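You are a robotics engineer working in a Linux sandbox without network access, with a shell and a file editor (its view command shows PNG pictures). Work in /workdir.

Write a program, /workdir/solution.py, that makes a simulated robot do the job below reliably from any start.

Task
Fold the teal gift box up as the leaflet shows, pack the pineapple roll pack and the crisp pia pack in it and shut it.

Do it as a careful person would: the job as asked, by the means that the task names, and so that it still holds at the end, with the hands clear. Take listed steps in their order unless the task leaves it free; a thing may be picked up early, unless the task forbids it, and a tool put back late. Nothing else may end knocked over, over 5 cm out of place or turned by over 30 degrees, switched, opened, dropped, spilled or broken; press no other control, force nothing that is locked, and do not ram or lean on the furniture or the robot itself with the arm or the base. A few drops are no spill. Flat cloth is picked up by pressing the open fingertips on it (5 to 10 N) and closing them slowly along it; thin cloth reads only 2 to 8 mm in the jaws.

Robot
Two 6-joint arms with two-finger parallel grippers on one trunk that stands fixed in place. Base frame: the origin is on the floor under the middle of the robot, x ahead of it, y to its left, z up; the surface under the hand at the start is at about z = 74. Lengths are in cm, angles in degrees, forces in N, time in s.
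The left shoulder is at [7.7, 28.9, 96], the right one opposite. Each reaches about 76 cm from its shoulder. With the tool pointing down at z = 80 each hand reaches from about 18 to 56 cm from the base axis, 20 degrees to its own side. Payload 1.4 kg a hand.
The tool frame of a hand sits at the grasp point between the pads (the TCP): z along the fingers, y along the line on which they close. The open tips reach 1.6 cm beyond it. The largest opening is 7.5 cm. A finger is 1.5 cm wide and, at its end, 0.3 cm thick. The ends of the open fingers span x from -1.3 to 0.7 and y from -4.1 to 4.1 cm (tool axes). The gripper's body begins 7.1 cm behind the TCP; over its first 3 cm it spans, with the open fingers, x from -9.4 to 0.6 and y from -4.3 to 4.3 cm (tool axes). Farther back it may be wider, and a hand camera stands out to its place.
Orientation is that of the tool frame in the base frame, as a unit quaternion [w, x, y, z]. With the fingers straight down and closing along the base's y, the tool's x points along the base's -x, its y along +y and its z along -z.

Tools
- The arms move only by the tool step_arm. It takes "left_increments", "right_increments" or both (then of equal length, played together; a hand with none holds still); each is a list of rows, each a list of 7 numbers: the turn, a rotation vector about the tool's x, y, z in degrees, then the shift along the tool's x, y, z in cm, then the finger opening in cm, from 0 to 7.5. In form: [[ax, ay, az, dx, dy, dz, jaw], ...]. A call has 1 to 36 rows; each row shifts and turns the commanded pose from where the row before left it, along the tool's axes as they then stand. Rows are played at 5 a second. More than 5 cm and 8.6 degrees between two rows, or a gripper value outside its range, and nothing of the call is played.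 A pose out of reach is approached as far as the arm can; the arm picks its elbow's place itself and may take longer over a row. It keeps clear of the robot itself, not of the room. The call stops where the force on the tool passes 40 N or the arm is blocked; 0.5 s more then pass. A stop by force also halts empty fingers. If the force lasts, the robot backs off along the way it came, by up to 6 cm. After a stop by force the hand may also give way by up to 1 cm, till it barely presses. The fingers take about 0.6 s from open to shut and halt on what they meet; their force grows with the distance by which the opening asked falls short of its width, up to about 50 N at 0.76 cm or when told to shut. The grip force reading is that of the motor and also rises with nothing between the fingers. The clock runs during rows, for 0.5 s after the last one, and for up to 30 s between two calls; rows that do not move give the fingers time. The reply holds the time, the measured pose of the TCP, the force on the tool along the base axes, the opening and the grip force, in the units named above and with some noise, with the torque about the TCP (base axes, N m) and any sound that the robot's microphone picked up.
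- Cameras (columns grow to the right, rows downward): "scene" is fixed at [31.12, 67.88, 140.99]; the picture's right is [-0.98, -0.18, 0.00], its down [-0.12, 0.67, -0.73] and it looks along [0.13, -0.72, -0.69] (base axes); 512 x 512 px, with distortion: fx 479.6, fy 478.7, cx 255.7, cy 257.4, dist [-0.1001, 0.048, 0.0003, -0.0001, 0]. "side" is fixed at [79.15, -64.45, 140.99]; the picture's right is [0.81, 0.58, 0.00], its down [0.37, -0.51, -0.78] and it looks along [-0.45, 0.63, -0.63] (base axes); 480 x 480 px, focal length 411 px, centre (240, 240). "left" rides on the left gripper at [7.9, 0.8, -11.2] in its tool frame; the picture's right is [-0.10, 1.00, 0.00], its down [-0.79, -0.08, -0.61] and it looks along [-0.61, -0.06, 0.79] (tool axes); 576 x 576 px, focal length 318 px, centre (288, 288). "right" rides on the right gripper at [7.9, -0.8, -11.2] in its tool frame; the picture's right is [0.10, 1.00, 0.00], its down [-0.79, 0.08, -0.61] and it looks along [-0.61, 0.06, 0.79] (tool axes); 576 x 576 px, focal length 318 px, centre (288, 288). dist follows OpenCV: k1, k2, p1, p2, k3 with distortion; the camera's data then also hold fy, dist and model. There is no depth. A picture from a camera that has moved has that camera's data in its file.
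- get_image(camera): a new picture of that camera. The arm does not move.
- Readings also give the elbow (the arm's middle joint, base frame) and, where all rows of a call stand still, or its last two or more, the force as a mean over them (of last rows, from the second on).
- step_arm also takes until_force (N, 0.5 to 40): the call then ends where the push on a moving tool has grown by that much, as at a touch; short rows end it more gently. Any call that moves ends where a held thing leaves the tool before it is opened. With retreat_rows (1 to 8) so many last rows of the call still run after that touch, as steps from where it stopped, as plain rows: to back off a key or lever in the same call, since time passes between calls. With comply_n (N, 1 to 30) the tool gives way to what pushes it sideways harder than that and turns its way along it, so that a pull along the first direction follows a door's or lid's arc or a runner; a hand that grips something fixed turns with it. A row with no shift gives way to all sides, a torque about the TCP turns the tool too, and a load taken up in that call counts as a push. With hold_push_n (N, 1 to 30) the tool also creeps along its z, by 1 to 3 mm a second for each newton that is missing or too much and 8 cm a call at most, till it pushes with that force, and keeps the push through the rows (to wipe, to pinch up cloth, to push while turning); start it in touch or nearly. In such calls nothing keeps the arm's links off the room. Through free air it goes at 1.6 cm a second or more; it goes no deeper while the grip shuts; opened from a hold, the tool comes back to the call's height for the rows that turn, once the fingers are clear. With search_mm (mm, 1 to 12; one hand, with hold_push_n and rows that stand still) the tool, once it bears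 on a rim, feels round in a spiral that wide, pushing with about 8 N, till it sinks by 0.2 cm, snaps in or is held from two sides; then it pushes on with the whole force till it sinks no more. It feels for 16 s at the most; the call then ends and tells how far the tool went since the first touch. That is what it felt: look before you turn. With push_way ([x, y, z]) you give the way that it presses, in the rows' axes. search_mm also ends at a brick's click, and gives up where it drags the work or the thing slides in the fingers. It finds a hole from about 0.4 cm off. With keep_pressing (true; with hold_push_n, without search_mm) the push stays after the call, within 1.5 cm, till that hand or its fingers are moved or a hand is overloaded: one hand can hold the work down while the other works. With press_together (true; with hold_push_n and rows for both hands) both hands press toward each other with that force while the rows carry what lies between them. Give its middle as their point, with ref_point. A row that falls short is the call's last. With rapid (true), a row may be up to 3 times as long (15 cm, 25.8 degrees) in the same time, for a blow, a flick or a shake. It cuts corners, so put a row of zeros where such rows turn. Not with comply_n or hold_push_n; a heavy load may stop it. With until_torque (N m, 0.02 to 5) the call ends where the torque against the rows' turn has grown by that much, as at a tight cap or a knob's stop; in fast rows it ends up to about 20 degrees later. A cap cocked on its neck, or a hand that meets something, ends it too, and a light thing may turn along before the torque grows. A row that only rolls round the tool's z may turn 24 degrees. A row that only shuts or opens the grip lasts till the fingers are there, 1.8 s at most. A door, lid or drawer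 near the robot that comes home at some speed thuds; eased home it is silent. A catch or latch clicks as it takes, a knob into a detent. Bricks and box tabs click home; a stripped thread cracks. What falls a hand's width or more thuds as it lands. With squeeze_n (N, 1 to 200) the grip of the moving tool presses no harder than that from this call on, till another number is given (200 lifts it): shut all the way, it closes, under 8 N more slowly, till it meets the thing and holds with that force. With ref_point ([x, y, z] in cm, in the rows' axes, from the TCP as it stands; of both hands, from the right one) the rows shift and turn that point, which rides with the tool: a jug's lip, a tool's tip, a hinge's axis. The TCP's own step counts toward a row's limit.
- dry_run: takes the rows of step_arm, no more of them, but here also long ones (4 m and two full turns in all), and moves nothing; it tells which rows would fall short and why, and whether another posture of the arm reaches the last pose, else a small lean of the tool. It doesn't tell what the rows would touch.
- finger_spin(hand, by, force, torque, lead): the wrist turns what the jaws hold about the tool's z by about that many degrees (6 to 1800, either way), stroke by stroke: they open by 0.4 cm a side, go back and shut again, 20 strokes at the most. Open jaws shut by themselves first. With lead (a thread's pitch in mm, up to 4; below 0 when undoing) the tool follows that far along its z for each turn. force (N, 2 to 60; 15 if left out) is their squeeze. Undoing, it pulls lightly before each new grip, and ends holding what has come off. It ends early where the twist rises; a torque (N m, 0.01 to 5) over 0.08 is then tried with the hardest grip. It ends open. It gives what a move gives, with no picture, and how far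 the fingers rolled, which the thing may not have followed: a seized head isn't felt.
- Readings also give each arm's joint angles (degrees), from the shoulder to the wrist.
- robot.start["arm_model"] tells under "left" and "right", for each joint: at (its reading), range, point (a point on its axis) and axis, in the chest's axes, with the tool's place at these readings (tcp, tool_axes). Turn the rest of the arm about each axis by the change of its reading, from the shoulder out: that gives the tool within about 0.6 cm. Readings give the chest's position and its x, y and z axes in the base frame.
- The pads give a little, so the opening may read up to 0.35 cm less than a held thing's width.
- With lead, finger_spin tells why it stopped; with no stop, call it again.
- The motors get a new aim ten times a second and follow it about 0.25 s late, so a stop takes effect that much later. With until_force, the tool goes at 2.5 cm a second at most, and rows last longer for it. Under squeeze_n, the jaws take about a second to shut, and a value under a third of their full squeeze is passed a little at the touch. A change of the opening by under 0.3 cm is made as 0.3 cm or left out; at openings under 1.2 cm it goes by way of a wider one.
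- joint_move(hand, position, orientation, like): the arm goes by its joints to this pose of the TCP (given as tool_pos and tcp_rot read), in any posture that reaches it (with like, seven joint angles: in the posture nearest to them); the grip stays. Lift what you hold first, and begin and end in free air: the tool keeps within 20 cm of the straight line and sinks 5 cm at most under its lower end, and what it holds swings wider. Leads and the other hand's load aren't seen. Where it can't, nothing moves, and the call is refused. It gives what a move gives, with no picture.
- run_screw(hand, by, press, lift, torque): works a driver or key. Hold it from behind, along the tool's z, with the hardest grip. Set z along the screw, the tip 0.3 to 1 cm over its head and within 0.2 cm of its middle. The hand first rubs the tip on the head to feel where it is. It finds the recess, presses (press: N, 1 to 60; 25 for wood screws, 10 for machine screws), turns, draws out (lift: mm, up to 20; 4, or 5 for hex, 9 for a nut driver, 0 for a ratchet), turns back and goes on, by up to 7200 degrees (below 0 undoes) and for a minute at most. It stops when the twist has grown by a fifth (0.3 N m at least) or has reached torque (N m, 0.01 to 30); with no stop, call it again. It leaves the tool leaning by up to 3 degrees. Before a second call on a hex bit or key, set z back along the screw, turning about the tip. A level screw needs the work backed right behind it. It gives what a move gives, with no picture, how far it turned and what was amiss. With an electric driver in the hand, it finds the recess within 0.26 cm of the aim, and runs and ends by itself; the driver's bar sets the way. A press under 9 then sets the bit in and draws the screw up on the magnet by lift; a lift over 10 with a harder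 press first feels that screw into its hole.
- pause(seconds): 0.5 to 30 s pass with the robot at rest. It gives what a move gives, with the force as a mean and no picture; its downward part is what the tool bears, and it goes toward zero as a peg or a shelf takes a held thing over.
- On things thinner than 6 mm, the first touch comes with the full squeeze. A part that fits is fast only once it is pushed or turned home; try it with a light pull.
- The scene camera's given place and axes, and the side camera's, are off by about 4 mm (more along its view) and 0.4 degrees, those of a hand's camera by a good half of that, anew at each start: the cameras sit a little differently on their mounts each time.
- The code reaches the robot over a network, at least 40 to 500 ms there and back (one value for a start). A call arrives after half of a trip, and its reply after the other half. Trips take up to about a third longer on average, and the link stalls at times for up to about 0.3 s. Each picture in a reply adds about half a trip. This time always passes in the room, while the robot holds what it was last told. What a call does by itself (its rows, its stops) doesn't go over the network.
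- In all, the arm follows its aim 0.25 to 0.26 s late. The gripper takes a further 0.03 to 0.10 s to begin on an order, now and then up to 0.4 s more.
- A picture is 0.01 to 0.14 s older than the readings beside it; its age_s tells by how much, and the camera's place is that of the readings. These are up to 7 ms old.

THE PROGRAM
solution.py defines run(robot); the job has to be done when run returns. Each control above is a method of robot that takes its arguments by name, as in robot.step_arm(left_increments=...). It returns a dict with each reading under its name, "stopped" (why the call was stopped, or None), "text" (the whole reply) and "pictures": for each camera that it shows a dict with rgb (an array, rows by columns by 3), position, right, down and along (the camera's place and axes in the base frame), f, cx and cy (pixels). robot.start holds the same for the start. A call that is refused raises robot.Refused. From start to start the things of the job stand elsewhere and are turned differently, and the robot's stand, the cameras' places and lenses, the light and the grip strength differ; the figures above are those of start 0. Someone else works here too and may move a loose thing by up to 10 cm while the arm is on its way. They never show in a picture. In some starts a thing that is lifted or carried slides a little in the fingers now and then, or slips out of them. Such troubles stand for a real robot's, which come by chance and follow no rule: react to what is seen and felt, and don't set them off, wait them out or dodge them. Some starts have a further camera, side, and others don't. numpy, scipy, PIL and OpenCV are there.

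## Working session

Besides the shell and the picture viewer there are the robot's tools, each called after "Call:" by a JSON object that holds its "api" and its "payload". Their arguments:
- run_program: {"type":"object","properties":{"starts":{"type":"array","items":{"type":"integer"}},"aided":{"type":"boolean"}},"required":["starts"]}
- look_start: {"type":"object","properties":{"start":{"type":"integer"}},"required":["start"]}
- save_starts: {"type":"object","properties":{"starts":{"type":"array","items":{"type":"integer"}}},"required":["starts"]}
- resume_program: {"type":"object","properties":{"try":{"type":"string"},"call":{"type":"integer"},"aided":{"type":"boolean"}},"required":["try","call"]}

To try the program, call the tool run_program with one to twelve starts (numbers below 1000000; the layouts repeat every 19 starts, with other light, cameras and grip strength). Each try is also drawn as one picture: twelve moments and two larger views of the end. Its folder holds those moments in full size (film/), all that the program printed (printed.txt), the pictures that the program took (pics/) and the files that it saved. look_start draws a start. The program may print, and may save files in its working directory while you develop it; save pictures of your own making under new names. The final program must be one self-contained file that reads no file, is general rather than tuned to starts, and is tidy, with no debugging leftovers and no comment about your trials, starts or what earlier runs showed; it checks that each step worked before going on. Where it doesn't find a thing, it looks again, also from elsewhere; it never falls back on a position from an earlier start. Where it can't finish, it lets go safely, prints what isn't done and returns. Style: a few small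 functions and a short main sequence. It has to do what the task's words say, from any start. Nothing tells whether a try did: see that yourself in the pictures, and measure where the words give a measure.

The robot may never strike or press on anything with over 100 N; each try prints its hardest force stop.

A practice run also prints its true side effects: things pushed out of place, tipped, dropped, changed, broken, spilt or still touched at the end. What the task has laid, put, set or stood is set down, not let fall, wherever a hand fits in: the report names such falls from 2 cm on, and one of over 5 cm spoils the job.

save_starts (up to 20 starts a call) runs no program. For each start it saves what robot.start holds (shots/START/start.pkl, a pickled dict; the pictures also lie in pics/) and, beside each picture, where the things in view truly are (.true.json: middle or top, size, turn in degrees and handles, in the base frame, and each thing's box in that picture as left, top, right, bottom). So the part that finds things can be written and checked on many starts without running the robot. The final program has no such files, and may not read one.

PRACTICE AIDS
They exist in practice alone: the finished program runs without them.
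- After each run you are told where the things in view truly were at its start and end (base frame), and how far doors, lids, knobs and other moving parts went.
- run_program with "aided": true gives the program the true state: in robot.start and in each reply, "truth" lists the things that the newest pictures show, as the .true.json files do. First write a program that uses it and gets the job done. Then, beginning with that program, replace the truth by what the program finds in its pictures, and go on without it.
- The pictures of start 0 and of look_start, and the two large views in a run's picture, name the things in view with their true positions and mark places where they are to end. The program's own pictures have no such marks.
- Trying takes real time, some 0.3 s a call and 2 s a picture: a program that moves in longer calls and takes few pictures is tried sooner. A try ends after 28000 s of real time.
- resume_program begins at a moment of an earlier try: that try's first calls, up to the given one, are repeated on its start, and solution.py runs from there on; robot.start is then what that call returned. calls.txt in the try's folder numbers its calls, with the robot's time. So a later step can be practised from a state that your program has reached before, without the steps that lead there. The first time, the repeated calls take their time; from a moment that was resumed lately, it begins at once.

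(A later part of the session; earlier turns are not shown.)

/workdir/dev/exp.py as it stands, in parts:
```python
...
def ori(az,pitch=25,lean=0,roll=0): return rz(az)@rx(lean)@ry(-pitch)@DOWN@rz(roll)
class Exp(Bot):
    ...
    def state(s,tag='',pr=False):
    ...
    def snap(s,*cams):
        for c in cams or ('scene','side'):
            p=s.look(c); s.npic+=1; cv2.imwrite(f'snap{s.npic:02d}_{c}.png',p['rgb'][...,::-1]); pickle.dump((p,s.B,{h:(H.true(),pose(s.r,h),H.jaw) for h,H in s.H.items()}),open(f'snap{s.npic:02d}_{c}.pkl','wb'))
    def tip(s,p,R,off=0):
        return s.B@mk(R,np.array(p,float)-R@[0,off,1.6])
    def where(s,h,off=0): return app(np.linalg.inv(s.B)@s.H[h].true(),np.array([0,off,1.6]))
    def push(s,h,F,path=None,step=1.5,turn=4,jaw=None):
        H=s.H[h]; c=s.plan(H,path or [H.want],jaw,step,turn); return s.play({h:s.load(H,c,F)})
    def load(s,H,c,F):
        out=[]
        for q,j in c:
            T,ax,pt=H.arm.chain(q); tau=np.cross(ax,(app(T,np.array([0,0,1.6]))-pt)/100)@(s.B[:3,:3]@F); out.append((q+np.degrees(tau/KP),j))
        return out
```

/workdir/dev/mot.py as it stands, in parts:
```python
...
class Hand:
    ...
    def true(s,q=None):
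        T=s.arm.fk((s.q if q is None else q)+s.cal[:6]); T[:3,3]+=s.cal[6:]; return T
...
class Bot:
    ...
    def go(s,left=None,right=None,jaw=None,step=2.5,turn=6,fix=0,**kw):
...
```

View /tmp/a.png

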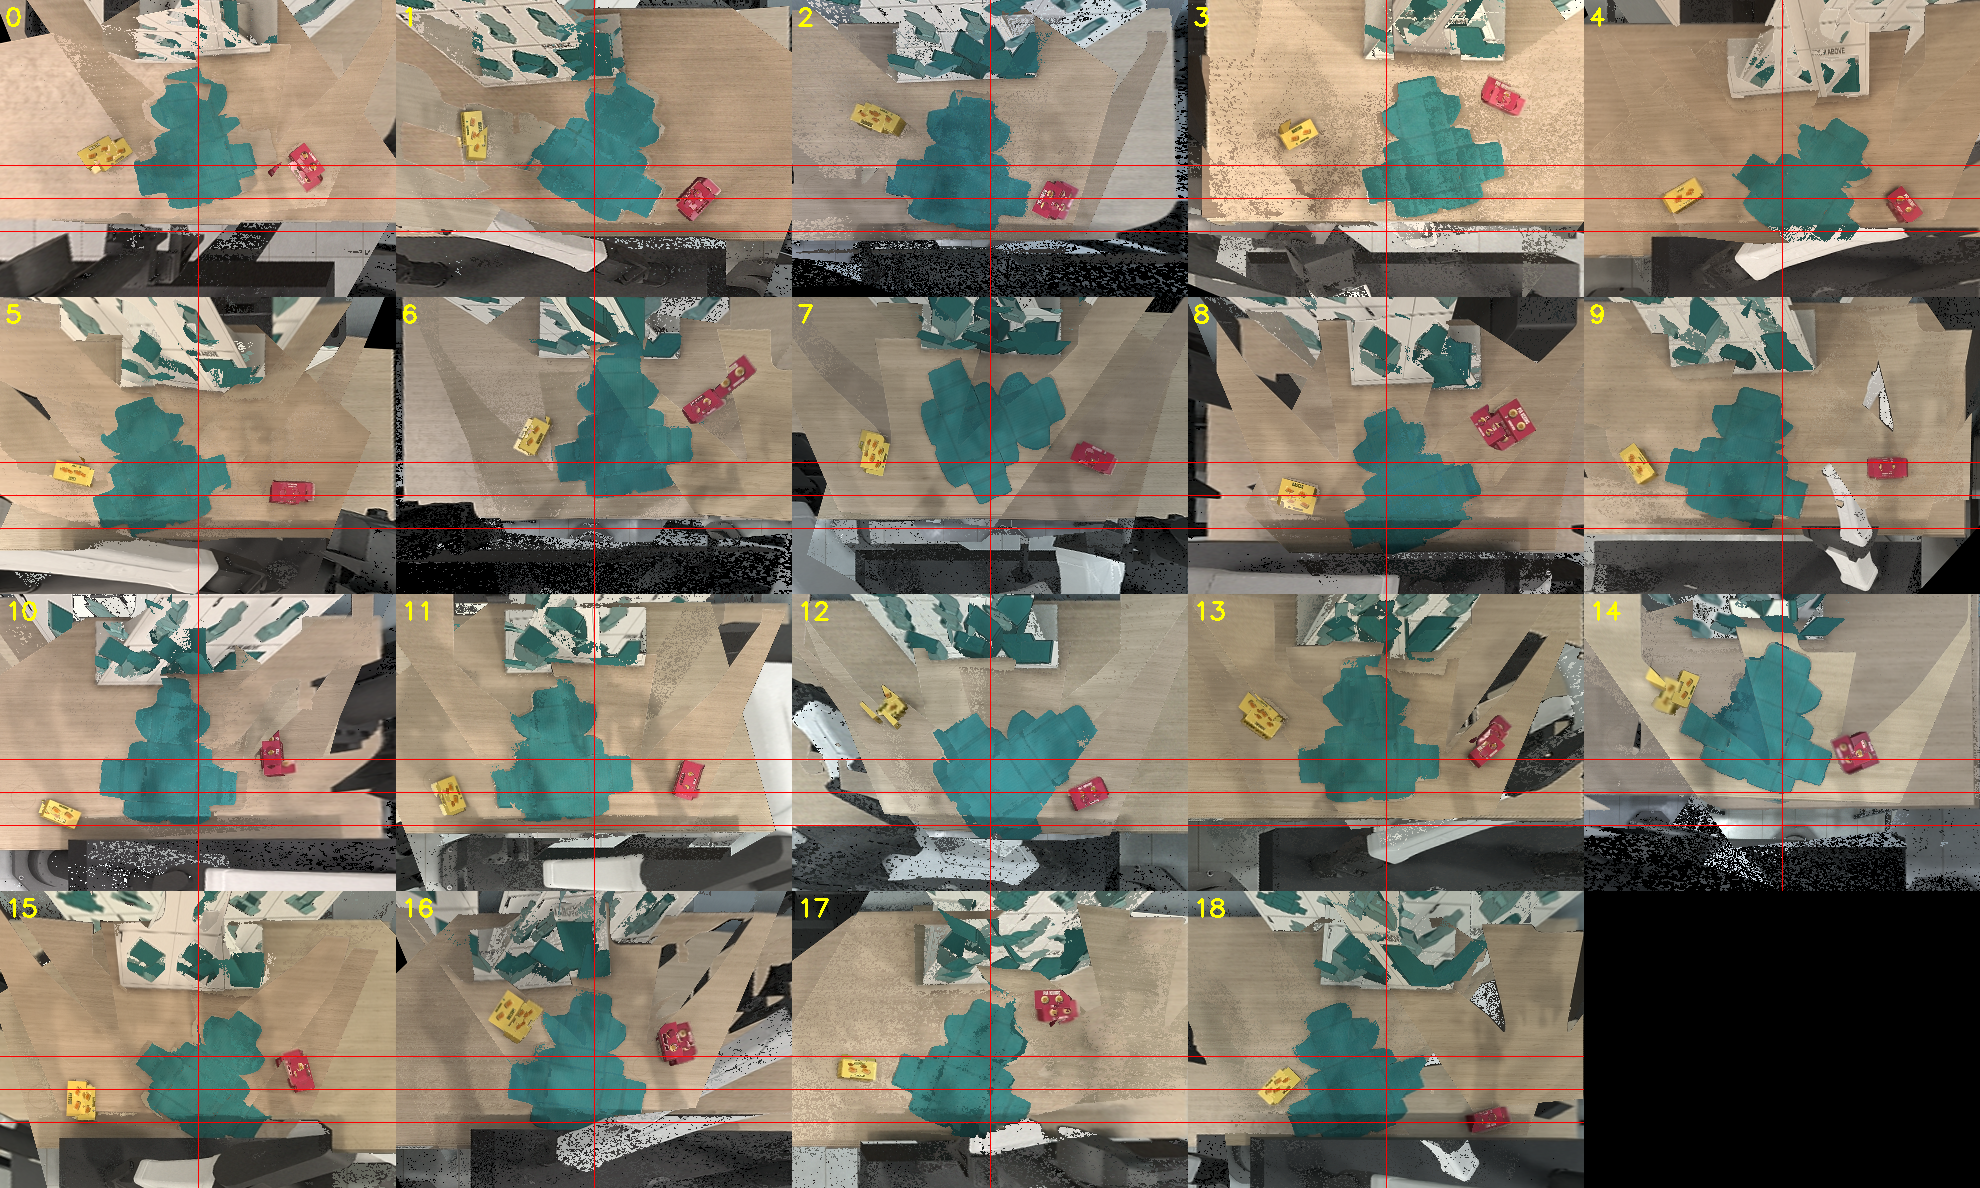

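```bash
cd /workdir; ls dev runs; wc -l dev/*.py; cat solution.py
```

```text
dev:
__pycache__
base0.py
cal0.pkl
exp.py
kin0.py
mot.py
rect.py
show.py
t1.py
t2.py
t3.py
t4.py
t5.py
t6.py
t7.py
vis0.py

runs:
002_start0
003_start0
004_start0
005_start0
006_start0
006_start10
007_start0
008_start0
009_start0
010_start0
011_start0
   20 dev/base0.py
   46 dev/exp.py
   29 dev/kin0.py
   78 dev/mot.py
   25 dev/rect.py
   17 dev/show.py
   19 dev/t1.py
   11 dev/t2.py
   11 dev/t3.py
   31 dev/t4.py
   29 dev/t5.py
   13 dev/t6.py
   12 dev/t7.py
   61 dev/vis0.py
  402 total
import sys; sys.path.insert(0,'/workdir/dev')
from exp import *
def run(robot):
    b=Exp(robot,parent='010'); b.upd()
    RH=ori(80,42); R=ori(0,25,-50)
    def rep(t): b.state(t,1)
    b.go(right=b.tip([0,1,2],RH),left=b.tip([0,24,6],R),jaw=0); b.go(right=b.tip([0,-4,1],RH),jaw=7.5); b.push('right',[0,0,-8],[b.tip([0,-4,.2],RH)])
    b.go(left=b.tip([0,23,1],R),step=1)
    back=b.tip([0,23,1],R); path=[]
    for p in ([0,17,1],[0,14,1.5],[0,12,2.5],[0,10,3.5],[0,8,4],[0,6,4],[0,4.5,3]):
        path.append(b.tip(p,R)); b.go(left=path[:],step=1); print(b.where('left'),b.r['left_contact_force'],end=' '); rep('in')
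        if p[1] in (8,4.5): b.snap('side')
        b.go(left=path[::-1][1:]+[back],step=1.5); rep('  out')
    b.snap('side','scene')
```

```bash
cd /workdir/dev; cat base0.py kin0.py vis0.py mot.py exp.py show.py
```

```text
import numpy as np, cv2, pickle, os, time
from scipy.spatial.transform import Rotation as Rot

def qmat(q): return Rot.from_quat([q[1],q[2],q[3],q[0]]).as_matrix()
def pose(r,h):
    T=np.eye(4); T[:3,:3]=qmat(r[h+'_tcp_rot']); T[:3,3]=r[h+'_tool_pos']; return T
def rx(a): return Rot.from_euler('x',a,degrees=True).as_matrix()
def ry(a): return Rot.from_euler('y',a,degrees=True).as_matrix()
def rz(a): return Rot.from_euler('z',a,degrees=True).as_matrix()
DOWN=np.diag([-1.,1,-1])
def mk(R,p):
    T=np.eye(4); T[:3,:3]=R; T[:3,3]=p; return T
def rows(A,B,jaw,step=3.,turn=7.,n=None):
    rv=Rot.from_matrix(A[:3,:3].T@B[:3,:3]).as_rotvec(degrees=True); d=B[:3,3]-A[:3,3]
    n=n or max(1,int(np.ceil(max(np.linalg.norm(d)/step,np.linalg.norm(rv)/turn))))
    out=[]
    for i in range(n):
        R=A[:3,:3]@Rot.from_rotvec(rv*i/n,degrees=True).as_matrix()
        out.append([*map(float,rv/n),*map(float,R.T@d/n),jaw])
    return out
import numpy as np
from scipy.spatial.transform import Rotation as Rot
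J=[0,1,3,4,5,6]
def rod(a,t):
    K=np.array([[0,-a[2],a[1]],[a[2],0,-a[0]],[-a[1],a[0],0]]); return np.eye(3)+np.sin(t)*K+(1-np.cos(t))*K@K
class Arm:
    def __init__(s,start,h):
        m=start['arm_model'][h]; c=np.array(start['chest position'])
        s.at=np.array(m['at'])[J]; s.rng=np.array(m['range'])[J]; s.pt=np.array(m['point'])[J]+c
        s.ax=np.array(m['axis'])[J]; s.ax/=np.linalg.norm(s.ax,axis=1)[:,None]
        s.T0=np.eye(4); U,_,V=np.linalg.svd(np.array(m['tool_axes']).T); s.T0[:3,:3]=U@V; s.T0[:3,3]=np.array(m['tcp'])+c
    def chain(s,q):
        R=np.eye(3); p=np.zeros(3); A=[];P=[]
        for a,o,t in zip(s.ax,s.pt,np.radians(q-s.at)):
            A.append(R@a); P.append(R@o+p); r=rod(a,t); p=p+R@(o-r@o); R=R@r
        T=np.eye(4); T[:3,:3]=R; T[:3,3]=p
        return T@s.T0,np.array(A),np.array(P)
    def fk(s,q): return s.chain(q)[0]
    def ik(s,T,q=None):
        q=np.array(s.at if q is None else q,float)
        for i in range(40):
            F,A,P=s.chain(q); e=np.r_[T[:3,3]-F[:3,3],15*Rot.from_matrix(T[:3,:3]@F[:3,:3].T).as_rotvec()]
            if np.linalg.norm(e)<.01: break
            Jm=np.r_[np.cross(A,F[:3,3]-P).T,15*A.T]
            d=np.degrees(np.linalg.solve(Jm.T@Jm+.3*np.eye(6),Jm.T@e)); d*=min(1,25/np.abs(d).max())
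            lo=s.rng[:,0].copy(); hi=s.rng[:,1].copy(); lo[2]=22
            q=np.clip(q+d,lo,hi)
        return q,np.linalg.norm(e)
def joints(r,h): return np.array(r[h+'_joint angles'])[J]
import numpy as np, cv2
from scipy.spatial.transform import Rotation as Rot
from scipy.ndimage import map_coordinates
HALF=[(-10.85,0),(-10.95,.5),(-11.3,.9),(-11.85,1.0),(-11.85,8.0),(-11.65,8.05),(-11.55,10.7),(-10.0,13.4),(-6.2,13.4),(-6.15,13.4),
 (-5.85,13.5),(-5.85,14.35),(-5.4,14.4),(-5.25,20.9),(5.25,20.9),(5.4,14.4),(5.85,14.35),(5.85,13.5),(6.15,13.4),(6.2,13.4),(10.0,13.4),(11.55,10.7),(11.65,8.05),(11.95,7.3),
 (12.6,8.8),(13.5,10.0),(15.0,11.3),(16.8,12.35),(20.6,12.35),(22.7,7.25),(23.4,7.2),(23.45,6.7),(26.8,6.7),(27.9,6.4),(28.55,5.6),(28.8,4.7),(28.8,0)]
def outline(half=HALF):
    return np.array(list(half)+[(x,-y) for x,y in half[-2:0:-1]],float)
def samples(poly,step=.5,minlen=.9):
    P=[];N=[];I=[]
    for i,(a,b) in enumerate(zip(poly,np.roll(poly,-1,0))):
        L=np.linalg.norm(b-a)
        if L<minlen: continue
        t=(b-a)/L
        for s in np.linspace(.35,L-.35,max(1,int(L/step))) if L>1.2 else [L/2]:
            P.append(a+t*s);N.append([-t[1],t[0]]);I.append(i)
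    return np.array(P),np.array(N),np.array(I)
def campose(c):
    T=np.eye(4); U,_,V=np.linalg.svd(np.array([c['right'],c['down'],c['along']]).T); T[:3,:3]=U@V; T[:3,3]=c['position']; return T
def pix(c,Q):
    z=np.maximum(Q[...,2],1e-3); x=Q[...,0]/z; y=Q[...,1]/z
    if 'dist' in c:
        k1,k2,p1,p2,k3=c['dist']; r2=np.minimum(x*x+y*y,1); k=1+k1*r2+k2*r2**2+k3*r2**3
        x,y=x*k+2*p1*x*y+p2*(r2+2*x*x), y*k+p1*(r2+2*y*y)+2*p2*x*y
    return np.stack([c['f']*x+c['cx']-.5,c.get('fy',c['f'])*y+c['cy']-.5],-1)
def app(T,P): return P@T[:3,:3].T+T[:3,3]
def expm(v):
    T=np.eye(4); T[:3,:3]=Rot.from_rotvec(v[:3]).as_matrix(); T[:3,3]=v[3:]; return T
def feats(c):
    im=cv2.GaussianBlur(c['rgb'].astype(np.float32),(0,0),.6)
    s=im.sum(2)+15
    return (im[...,1]+im[...,2]-2*im[...,0])/s, s/3
def edges(c,F,uv,n,reach):
    ts=np.arange(-reach-3,reach+3.01,.5)
    q=uv[:,None]+n[:,None]*ts[None,:,None]
    teal=map_coordinates(F[0],[q[...,1],q[...,0]],order=1,cval=np.nan)
    br=map_coordinates(F[1],[q[...,1],q[...,0]],order=1,cval=np.nan)
    off=np.full(len(uv),np.nan)
    for i in range(len(uv)):
        t=teal[i]; ok=(t[:-12]>.2)&(t[12:]<-.04)&(br[i,12:]>br[i,:-12]*.9)
        if not ok.any(): continue
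        g=np.where(ok,t[:-12]-t[12:]-0.002*np.abs(ts[6:-6]),-1); k=np.nanargmax(g)
        seg=t[k:k+13]; mid=seg[0]*.45+seg[-1]*.55; j=np.argmax(seg<mid)
        off[i]=ts[k+j-1]+.5*(seg[j-1]-mid)/(seg[j-1]-seg[j])
    return off
def fit(c,T,P3,N3,sched=(40,25,15,8,4,3,3),sig=(.05,1.5)):
    """T: box->camera"""
    F=feats(c); T0=T.copy(); x=np.zeros(6)
    for reach in sched:
        T=T0@expm(x); uv=pix(c,app(T,P3)); t=pix(c,app(T,P3+.01*np.cross([0,0,1],N3)))-uv; n=np.c_[t[:,1],-t[:,0]]; n/=np.linalg.norm(n,axis=1)[:,None]
        n*=np.sign((n*(pix(c,app(T,P3+.01*N3))-uv)).sum(1))[:,None]
        off=edges(c,F,uv,n,reach); ok=np.isfinite(off); tgt=uv+n*np.nan_to_num(off)[:,None]
        if ok.sum()<10: return None,0,None,None
        for it in range(4):
            res=lambda x:((pix(c,app(T0@expm(x),P3))-tgt)*n).sum(1)[ok]
            r=res(x); J=np.array([(res(x+1e-5*e)-r)/1e-5 for e in np.eye(6)]).T
            w=1/(1+(r/(reach/4))**2)/(reach/4)**2; Pr=np.diag([1/sig[0]**2]*3+[1/sig[1]**2]*3)
            x=x-np.linalg.solve(J.T@(w[:,None]*J)+Pr,J.T@(w*r)+Pr@x)
    T=T0@expm(x); full=np.full(len(P3),np.nan); full[ok]=-res(x)
    sc=np.abs(((pix(c,app(T,P3+.01*N3))-pix(c,app(T,P3)))*n).sum(1))*100
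    return T,ok.sum(),full,sc
import sys; sys.path.insert(0,'/workdir/dev')
from base0 import *; from kin0 import *; from vis0 import *
np.set_printoptions(precision=2,suppress=True,linewidth=200)
CAL0={'left':[-0.95,-0.21,1.9,-7.2,-2.07,-0.49,-2.21,-0.16,0.4],'right':[-0.45,-0.13,0.87,1.48,-0.58,2.97,0.82,-0.31,-0.23]}
BIAS=np.array([0,-.15,-.17,0,0,0])
def interp(A,B,n):
    rv=Rot.from_matrix(A[:3,:3].T@B[:3,:3]).as_rotvec()
    return [mk(A[:3,:3]@Rot.from_rotvec(rv*i/n).as_matrix(),A[:3,3]+(B[:3,3]-A[:3,3])*i/n) for i in range(1,n+1)]
def dist(A,B): return np.linalg.norm(A[:3,3]-B[:3,3]),np.degrees(Rot.from_matrix(A[:3,:3].T@B[:3,:3]).magnitude())
class Hand:
    def __init__(s,st,h,model):
        s.h=h; s.arm=Arm(model,h); s.cal=np.array(CAL0[h]); s.cmd=pose(st,h); s.jaw=7.5
        s.fr=np.array([.42,.95,.88,.9,.7,.75]); s.read(st); s.qc=s.q.copy(); s.want=s.true(); s.ff=np.zeros(6); s.qd=s.q.copy()
    def read(s,r): s.q=s.arm.ik(pose(r,s.h),joints(r,s.h))[0]; s.r=r
    def true(s,q=None):
        T=s.arm.fk((s.q if q is None else q)+s.cal[:6]); T[:3,3]+=s.cal[6:]; return T
    def solve(s,T,q):
        T=T.copy(); T[:3,3]-=s.cal[6:]; q,e=s.arm.ik(T,q+s.cal[:6]); return q-s.cal[:6],e
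class Bot:
    def __init__(s,robot,model=None):
        s.robot=robot; s.r=robot.start; model=model or robot.start
        s.H={h:Hand(s.r,h,model) for h in ('left','right')}; s.L,s.R=s.H['left'],s.H['right']; s.log=[]; s.out=open('log.txt','a')
    def note(s,*a): print(*a,file=s.out,flush=True)
    def play(s,cmds,**kw):
        """cmds: {h:[(qc,jaw)...]}"""
        rowsd={}
        n=max(len(v) for v in cmds.values()); seq={h:[] for h in cmds}
        for i in range(n):
            tg={h:(s.H[h].arm.fk(v[min(i,len(v)-1)][0]),v[min(i,len(v)-1)][1]) for h,v in cmds.items()}
            k=max(int(max(d/4.8,a/8.3))+1 for d,a in (dist(s.H[h].cmd,tg[h][0]) for h in cmds))
            for h in cmds: seq[h]+=rows(s.H[h].cmd,tg[h][0],float(tg[h][1]),n=k); s.H[h].cmd=tg[h][0]
        for h,v in cmds.items(): s.H[h].qc=v[-1][0]; s.H[h].jaw=v[-1][1]
        N=len(next(iter(seq.values())))
        for i in range(0,N,36):
            s.r=s.robot.step_arm(**{h+'_increments':v[i:i+36] for h,v in seq.items()},**kw)
            for H in s.H.values(): H.read(s.r)
            if s.r['stopped'] or 'short' in s.r['text']:
                m=[l for l in s.r['text'].split('\n') if 'short' in l or 'stop' in l]; print('!!',s.r['stopped'],m); s.note('!!',s.r['stopped'],m)
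                for h in cmds: H=s.H[h]; H.cmd=pose(s.r,h); H.qc=H.q.copy()
                return False
            snd=[l for l in s.r['text'].split('\n') if 'sound' in l or 'click' in l or 'heard' in l]
            if snd: print(snd); s.note(snd)
        for h in cmds:
            H=s.H[h]; s.log.append((h,H.qc.copy(),H.q.copy(),np.r_[s.r[h+'_contact_force'],s.r[h+'_wrist_torque']]))
        return True
    def plan(s,H,path,jaw,step,turn,force=None):
        out=[]; q=H.qd.copy(); A=H.want; j0=H.jaw
        for B in path:
            j=jaw
            if isinstance(B,tuple): B,j=B
            j=j0 if j is None else j
            d,a=dist(A,B); n=int(max(d/step,a/turn))+1
            for i,T in enumerate(interp(A,B,n)):
                q2,e=H.solve(T,q)
                if e>.3: print('unreachable',H.h,T[:3,3],e,q2)
                H.ff=np.clip(H.ff+(q2-q)*10,-H.fr,H.fr); q=q2
                out.append((q+H.ff+BIAS,j))
            A=B; j0=j
        H.want=A; H.qd=q
        return out+out[-1:]
    def go(s,left=None,right=None,jaw=None,step=2.5,turn=6,fix=0,**kw):
        c={h:s.plan(s.H[h],p if isinstance(p,list) else [p],jaw,step,turn) for h,p in (('left',left),('right',right)) if p is not None}
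        ok=s.play(c,**kw)
        for i in range(fix):
            c2={}
            for h in c:
                H=s.H[h]; e=H.qd-H.q; d,a=dist(H.true(),H.want); s.note(' fix',h,e,round(d,2),round(a,1))
                if d>.12 or a>1.2:
                    m=np.abs(e)>np.array([.08,.1,.1,.2,.2,.3]); lag=H.qc-H.q-BIAS
                    H.ff=np.where(m,np.sign(e)*np.where(np.sign(e)==np.sign(H.ff),np.clip(np.abs(lag)-.3*np.abs(e),H.fr*.9,H.fr*1.5),H.fr*.9),H.ff)
                    c2[h]=[(H.qd+H.ff+BIAS,H.jaw)]
            if not c2: break
            s.play(c2)
        for h in c:
            H=s.H[h]; s.note(h,'want',H.want[:3,3],'err',H.true()[:3,3]-H.want[:3,3],'%.1f'%dist(H.true(),H.want)[1],'F',s.r[h+'_contact_force'],'w',s.r[h+'_width'],'t',s.r['clock'])
        return ok
    def look(s,cam):
        r=s.robot.get_image(camera=cam); s.truth=r.get('truth'); return r['pictures'][cam]
import sys; sys.path.insert(0,'/workdir/dev')
from mot import *
import glob,copy
KP=np.array([80,80,80,10,10,10.])
SHORT={'front wall':'F','back wall':'B','left front ear':'LFe','right front ear':'RFe','left back ear':'LBe','right back ear':'RBe','left outer wall':'LO','left wall top':'LT','left inner wall':'LI','right outer wall':'RO','right wall top':'RT','right inner wall':'RI','lid':'lid','left lid wing':'LW','right lid wing':'RW','tuck flap':'tk'}
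def ori(az,pitch=25,lean=0,roll=0): return rz(az)@rx(lean)@ry(-pitch)@DOWN@rz(roll)
class Exp(Bot):
    def __init__(s,robot,start=0,parent=None):
        super().__init__(robot,pickle.load(open(f'/workdir/shots/{start}/start.pkl','rb')))
        s.states={}; s.B=None; s.npic=0; s.ang={}
        if parent:
            s.states=pickle.load(open(glob.glob(f'/workdir/runs/{parent}*/state.pkl')[0],'rb'))
            k=min(s.states,key=lambda k:abs(k-s.r['clock'])); print('resume',k,s.r['clock'])
            for h,d in s.states[k].items(): s.H[h].__dict__.update(copy.deepcopy(d))
            s.states={a:v for a,v in s.states.items() if a<=k}
        s.truth=s.r.get('truth'); s.upd()
    def play(s,c,**kw):
        ok=super().play(c,**kw)
        s.states[s.r['clock']]={h:copy.deepcopy({k:v for k,v in H.__dict__.items() if k in('cmd','qc','want','ff','jaw','qd','cal','fr')}) for h,H in s.H.items()}
        pickle.dump(s.states,open('state.pkl','wb')); s.truth=s.r.get('truth'); return ok
    def upd(s):
        for t in s.truth or []:
            if t['name']=='teal gift box': s.B=mk(rz(t['yaw']+90),[*t['centre'][:2],74]); s.box=t
    def state(s,tag='',pr=False):
        a={}; bx=None
        for t in s.truth or []:
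            n=t['name'][14:]
            if n in SHORT: a[SHORT[n]]=t['now']
            if t['name']=='teal gift box': bx=(t['centre'],t['yaw']+90,t['tilt'])
        s.ang=a
        line=f"{s.r['clock']} {tag} {bx} "+' '.join(f'{k}={a[k]:.0f}' for k in SHORT.values() if k in a and abs(a[k])>.6)
        s.note('#',line)
        if pr: print(line)
    def snap(s,*cams):
        for c in cams or ('scene','side'):
            p=s.look(c); s.npic+=1; cv2.imwrite(f'snap{s.npic:02d}_{c}.png',p['rgb'][...,::-1]); pickle.dump((p,s.B,{h:(H.true(),pose(s.r,h),H.jaw) for h,H in s.H.items()}),open(f'snap{s.npic:02d}_{c}.pkl','wb'))
    def tip(s,p,R,off=0):
        return s.B@mk(R,np.array(p,float)-R@[0,off,1.6])
    def where(s,h,off=0): return app(np.linalg.inv(s.B)@s.H[h].true(),np.array([0,off,1.6]))
    def push(s,h,F,path=None,step=1.5,turn=4,jaw=None):
        H=s.H[h]; c=s.plan(H,path or [H.want],jaw,step,turn); return s.play({h:s.load(H,c,F)})
    def load(s,H,c,F):
        out=[]
        for q,j in c:
            T,ax,pt=H.arm.chain(q); tau=np.cross(ax,(app(T,np.array([0,0,1.6]))-pt)/100)@(s.B[:3,:3]@F); out.append((q+np.degrees(tau/KP),j))
        return out
import sys,glob,cv2,pickle,numpy as np
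sys.path.insert(0,'/workdir/dev')
from vis0 import *
# usage: show.py RUN [idx...]  -> /tmp/a.png
run=glob.glob(f'/workdir/runs/{int(sys.argv[1]):03d}_*')[0]; fs=sorted(glob.glob(run+'/snap*.pkl')); idx=[int(a) for a in sys.argv[2:]]
ims=[];S=460
for f in fs:
    n=int(f.split('snap')[1][:2])
    if idx and n not in idx: continue
    p,B,H=pickle.load(open(f,'rb'))[:3]; im=p['rgb'][...,::-1]
    if 'scene' in f or 'side' in f:
        Q=app(np.linalg.inv(campose(p))@B,np.array([2,0,7.])); c=pix(p,Q); r=21*p['f']/Q[2]; k=S/(2*r)
        im=cv2.warpAffine(im,np.array([[k,0,S/2-k*c[0]],[0,k,S/2-k*c[1]]]),(S,S),flags=cv2.INTER_CUBIC)
    else: im=cv2.resize(cv2.rotate(im[:460,58:518].copy(),cv2.ROTATE_180),(S,S))
    im=(255*(im/255)**.7).astype(np.uint8); cv2.putText(im,f.split('snap')[1][:-4],(5,18),0,.55,(0,255,255),2); ims.append(im)
w=min(4,len(ims)); ims+=[0*ims[0]]*(-len(ims)%w)
cv2.imwrite('/tmp/a.png',np.vstack([np.hstack(ims[i:i+w]) for i in range(0,len(ims),w)]))
```

View /workdir/start0/pics/000_scene.png

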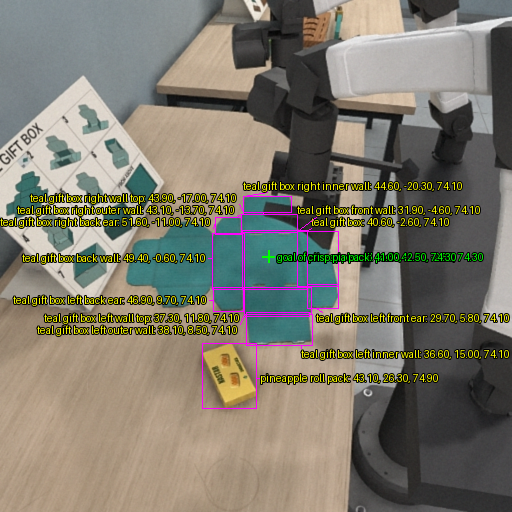

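```bash
cd /workdir; ls start0 start0/pics shots/0 shots/0/* | head -50; python3 - <<'E'
import json,glob
f=glob.glob('shots/0/**/*scene*.true.json',recursive=True)[0]
d=json.load(open(f))
for t in (d if isinstance(d,list) else d.get('things',d)):
    print(json.dumps(t)[:420])
E
```

```text
shots/0/start.pkl

shots/0:
pics
start.pkl

shots/0/pics:
000_left.json
000_left.png
000_left.true.json
000_right.json
000_right.png
000_right.true.json
000_scene.json
000_scene.png
000_scene.true.json
000_side.json
000_side.png
000_side.true.json

start0:
pics

start0/pics:
000_left.json
000_left.png
000_right.json
000_right.png
000_scene.json
000_scene.png
000_side.json
000_side.png
{"name": "teal gift box", "centre": [40.6, -2.6, 74.1], "size": [16.6, 11.8, 0.3], "yaw": -77.0, "tilt": 0, "foot_top_z": [74.0, 74.3], "box": [242, 230, 307, 289]}
{"name": "pineapple roll pack", "centre": [43.1, 26.3, 74.9], "size": [10.0, 5.2, 1.8], "yaw": -55.0, "tilt": 0, "foot_top_z": [74.0, 75.8], "box": [202, 343, 256, 408]}
{"name": "teal gift box inside", "top": [41.0, -2.5, 74.3], "size": [12.2, 9.1], "yaw": -77.0}
{"name": "crisp pia pack", "centre": [38.5, -33.0, 74.9], "size": [10.0, 5.2, 1.8], "yaw": 35.0, "tilt": 0, "foot_top_z": [74.0, 75.8]}
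{"name": "teal gift box right front ear", "centre": [34.4, -14.9, 74.1], "handles": [[35.2, -16.9, 74.1]], "moves": "turns", "axis": [-0.98, -0.22, 0.0], "pivot": [33.6, -12.4, 74.1], "now": -0.0, "shut_open": [90.0, 0.0]}
{"name": "teal gift box left front ear", "centre": [29.7, 5.8, 74.1], "handles": [[29.6, 7.9, 74.1]], "moves": "turns", "axis": [0.98, 0.22, 0.0], "pivot": [30.0, 3.2, 74.1], "now": -0.0, "shut_open": [90.0, 0.0], "box": [307, 284, 338, 308]}
{"name": "teal gift box left wall top", "centre": [37.3, 11.8, 74.1], "moves": "turns", "axis": [0.98, 0.22, 0.0], "pivot": [37.4, 11.4, 74.1], "now": 0.0, "shut_open": [90.0, 0.0], "box": [246, 312, 309, 316]}
{"name": "teal gift box right outer wall", "centre": [43.1, -13.7, 74.1], "moves": "turns", "axis": [-0.98, -0.22, 0.0], "pivot": [42.5, -10.7, 74.1], "now": -0.0, "shut_open": [90.0, 0.0], "box": [241, 214, 297, 232]}
{"name": "teal gift box left outer wall", "centre": [38.1, 8.5, 74.1], "moves": "turns", "axis": [0.98, 0.22, 0.0], "pivot": [38.8, 5.5, 74.1], "now": -0.0, "shut_open": [90.0, 0.0], "box": [244, 287, 311, 314]}
{"name": "teal gift box left inner wall", "centre": [36.6, 15.0, 74.1], "handles": [[36.1, 17.2, 74.1]], "moves": "turns", "axis": [0.98, 0.22, 0.0], "pivot": [37.3, 12.1, 74.1], "now": 0.0, "shut_open": [90.0, 0.0], "box": [246, 314, 312, 345]}
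{"name": "teal gift box right wall top", "centre": [43.9, -17.0, 74.1], "moves": "turns", "axis": [-0.98, -0.22, 0.0], "pivot": [43.8, -16.7, 74.1], "now": 0.0, "shut_open": [90.0, 0.0], "box": [243, 212, 263, 214]}
{"name": "teal gift box right inner wall", "centre": [44.6, -20.3, 74.1], "handles": [[45.1, -22.5, 74.1]], "moves": "turns", "axis": [-0.98, -0.22, 0.0], "pivot": [44.0, -17.4, 74.1], "now": 0.0, "shut_open": [90.0, 0.0], "box": [243, 196, 291, 212]}
{"name": "teal gift box front wall", "centre": [31.9, -4.6, 74.1], "moves": "turns", "axis": [-0.22, 0.98, 0.0], "pivot": [34.9, -3.9, 74.1], "now": 0.0, "shut_open": [90.0, 0.0], "box": [297, 231, 338, 286]}
{"name": "teal gift box right back ear", "centre": [51.6, -11.0, 74.1], "handles": [[51.7, -13.1, 74.1]], "moves": "turns", "axis": [-0.98, -0.22, 0.0], "pivot": [51.2, -8.4, 74.1], "now": 0.0, "shut_open": [90.0, 0.0], "box": [215, 217, 241, 234]}
{"name": "teal gift box left back ear", "centre": [46.9, 9.7, 74.1], "handles": [[46.0, 11.6, 74.1]], "moves": "turns", "axis": [0.98, 0.22, 0.0], "pivot": [47.6, 7.2, 74.1], "now": 0.0, "shut_open": [90.0, 0.0], "box": [213, 287, 243, 311]}
{"name": "teal gift box back wall", "centre": [49.4, -0.6, 74.1], "moves": "turns", "axis": [0.22, -0.98, 0.0], "pivot": [46.4, -1.3, 74.1], "now": -0.0, "shut_open": [90.0, 0.0], "box": [212, 233, 244, 289]}
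```

```bash
cd /workdir
cat > solution.py <<'E'
import sys; sys.path.insert(0,'/workdir/dev')
from exp import *
def run(robot):
    b=Exp(robot)
    RH=ori(80,42); R=ori(-90,32,25)
    def rep(t): b.state(t,1)
    def P(a,r,y=3.5,R=R):
        a=np.radians(a); return b.tip([-5.85-r*np.cos(a)-.15*np.sin(a),y,.15+r*np.sin(a)-.15*np.cos(a)],R,-3.75)
    b.go(right=[b.tip([5,-6,8],RH),b.tip([5,-5,1.5],RH)],left=[b.tip([-13,3.5,6],R,-3.75),b.tip([-13,3.5,1],R,-3.75)],jaw=7.5)
    b.push('right',[0,0,-8],[b.tip([5,-5,.2],RH)])
    b.go(left=b.tip([-12.6,3.5,-.1],R,-3.75),step=.6)
    b.go(left=[P(0,5.2),P(10,5.0)],step=.3); print(b.where('left',-3.75),b.r['left_contact_force']); rep('10')
    b.go(left=[P(a,4.8) for a in (20,30,40)],step=.4); print(b.where('left',-3.75),b.r['left_contact_force']); rep('40')
    a0=40
    for a in (90,120,140,156,175):
        b.go(left=[P(t,4.6) for t in np.linspace(a0,a,7)],step=.8); print(b.where('left',-3.75),b.r['left_contact_force'],end=' '); rep('in')
        if a in (90,156): b.snap('side')
        a0=.63*(a-13)-25
        b.go(left=[P(t,4.6) for t in np.linspace(a,a0,7)],step=1.2); rep('  out')
    b.snap('side','scene')
E
```

```text
(no output)
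```

Call:
{"api": "run_program", "payload": {"starts": [0], "aided": true}}

```text
start 0: the program ran to its end; ended at 42 s after 19 calls; force stops 0; side effects: gift mailer back is still touched; picture: runs/012_start0/film.png
truly, at the start (base frame, cm): teal gift box middle [40.6, -2.6, 74.1], turned -77.0 degrees; pineapple roll pack middle [43.1, 26.3, 74.9], turned -55.0 degrees; teal gift box inside top [41.0, -2.5, 74.3], turned -77.0 degrees; crisp pia pack middle [38.5, -33.0, 74.9], turned 35.0 degrees; teal gift box right front ear middle [34.4, -14.9, 74.1], turned to -0.0 degrees (shut 90.0, open 0.0); teal gift box left front ear middle [29.7, 5.8, 74.1], turned to -0.0 degrees (shut 90.0, open 0.0); teal gift box left wall top middle [37.3, 11.8, 74.1], turned to 0.0 degrees (shut 90.0, open 0.0); teal gift box right outer wall middle [43.1, -13.7, 74.1], turned to -0.0 degrees (shut 90.0, open 0.0); teal gift box left outer wall middle [38.1, 8.5, 74.1], turned to -0.0 degrees (shut 90.0, open 0.0); teal gift box left inner wall middle [36.6, 15.0, 74.1], turned to 0.0 degrees (shut 90.0, open 0.0); teal gift box right wall top middle [43.9, -17.0, 74.1], turned to 0.0 degrees (shut 90.0, open 0.0); teal gift box right inner wall middle [44.6, -20.3, 74.1], turned to 0.0 degrees (shut 90.0, open 0.0); teal gift box front wall middle [31.9, -4.6, 74.1], turned to 0.0 degrees (shut 90.0, open 0.0); teal gift box right back ear middle [51.6, -11.0, 74.1], turned to 0.0 degrees (shut 90.0, open 0.0); teal gift box left back ear middle [46.9, 9.7, 74.1], turned to 0.0 degrees (shut 90.0, open 0.0); teal gift box back wall middle [49.4, -0.6, 74.1], turned to -0.0 degrees (shut 90.0, open 0.0)
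truly, at the end (base frame, cm): teal gift box middle [40.7, -2.6, 74.2], turned -77.0 degrees; pineapple roll pack middle [43.1, 26.3, 74.9], turned -55.0 degrees; teal gift box inside top [41.1, -2.5, 74.3], turned -77.0 degrees; crisp pia pack middle [38.5, -33.0, 74.9], turned 35.0 degrees; teal gift box right back ear middle [51.7, -11.0, 74.2], turned to 0.0 degrees (shut 90.0, open 0.0); teal gift box right outer wall middle [43.3, -13.7, 74.2], turned to 0.0 degrees (shut 90.0, open 0.0); teal gift box back wall middle [49.5, -0.6, 74.1], turned to 0.0 degrees (shut 90.0, open 0.0); teal gift box right wall top middle [44.0, -17.0, 74.2], turned to -0.0 degrees (shut 90.0, open 0.0); teal gift box front wall middle [32.0, -4.5, 74.2], turned to -0.1 degrees (shut 90.0, open 0.0); teal gift box left front ear middle [29.8, 5.8, 74.2], turned to 0.0 degrees (shut 90.0, open 0.0); teal gift box left outer wall middle [38.2, 8.6, 74.2], turned to 0.0 degrees (shut 90.0, open 0.0); teal gift box right inner wall middle [44.7, -20.2, 74.2], turned to -0.0 degrees (shut 90.0, open 0.0); teal gift box left wall top middle [37.5, 11.9, 74.2], turned to -0.0 degrees (shut 90.0, open 0.0); teal gift box right lid wing middle [60.2, -7.9, 74.2], turned to 0.0 degrees (shut 90.0, open 0.0); teal gift box right front ear middle [34.5, -14.9, 74.2], turned to 0.0 degrees (shut 90.0, open 0.0); teal gift box lid middle [58.1, 1.4, 74.1], turned to 0.0 degrees (shut 90.0, open 0.0)
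truly, parts that move: teal gift box right front ear turns from 90 (shut) to 0 (open) degrees: -0 at the start, -0 to -0 on the way, 0 at the end; teal gift box left front ear turns from 90 (shut) to 0 (open) degrees: -0 at the start, -0 to -0 on the way, 0 at the end; teal gift box left wall top turns from 90 (shut) to 0 (open) degrees: 0 at the start, 0 to 0 on the way, -0 at the end; teal gift box right outer wall turns from 90 (shut) to 0 (open) degrees: -0 at the start, -0 to -0 on the way, 0 at the end; teal gift box left outer wall turns from 90 (shut) to 0 (open) degrees: -0 at the start, -0 to -0 on the way, 0 at the end; teal gift box left inner wall turns from 90 (shut) to 0 (open) degrees: 0 at the start, 0 to 0 on the way, 0 at the end; teal gift box right wall top turns from 90 (shut) to 0 (open) degrees: 0 at the start, 0 to 0 on the way, -0 at the end; teal gift box right inner wall turns from 90 (shut) to 0 (open) degrees: 0 at the start, 0 to 0 on the way, -0 at the end
[-11.21   3.62   0.64] [0.0, -0.7, -2.3]
10.1 10 ([40.7, -2.6, 74.2], 13.0, 0) 
[-9.72  3.39  2.98] [-0.8, 0.3, -3.0]
12.6 40 ([40.7, -2.6, 74.2], 13.0, 0) 
[-6.    3.45  4.77] [-2.8, 2.1, 0.6] 14.9 in ([40.7, -2.6, 74.2], 13.0, 0) 
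17.1   out ([40.7, -2.6, 74.2], 13.0, 0) 
[-3.61  3.36  4.41] [-3.3, 2.8, 1.2] 20.6 in ([40.7, -2.6, 74.2], 13.0, 0) 
22.7   out ([40.7, -2.6, 74.2], 13.0, 0) 
[-2.42  3.54  3.3 ] [-3.1, 2.2, 1.5] 26.1 in ([40.7, -2.6, 74.2], 13.0, 0) 
28.2   out ([40.7, -2.6, 74.2], 13.0, 0) 
[-1.68  3.51  2.23] [-2.2, 1.8, 2.1] 31.6 in ([40.7, -2.6, 74.2], 13.0, 0) 
35.0   out ([40.7, -2.6, 74.2], 13.0, 0) 
[-1.32  3.56  0.8 ] [-2.5, 2.3, 2.4] 38.4 in ([40.7, -2.6, 74.2], 13.0, 0) 
41.8   out ([40.7, -2.6, 74.2], 13.0, 0)
```

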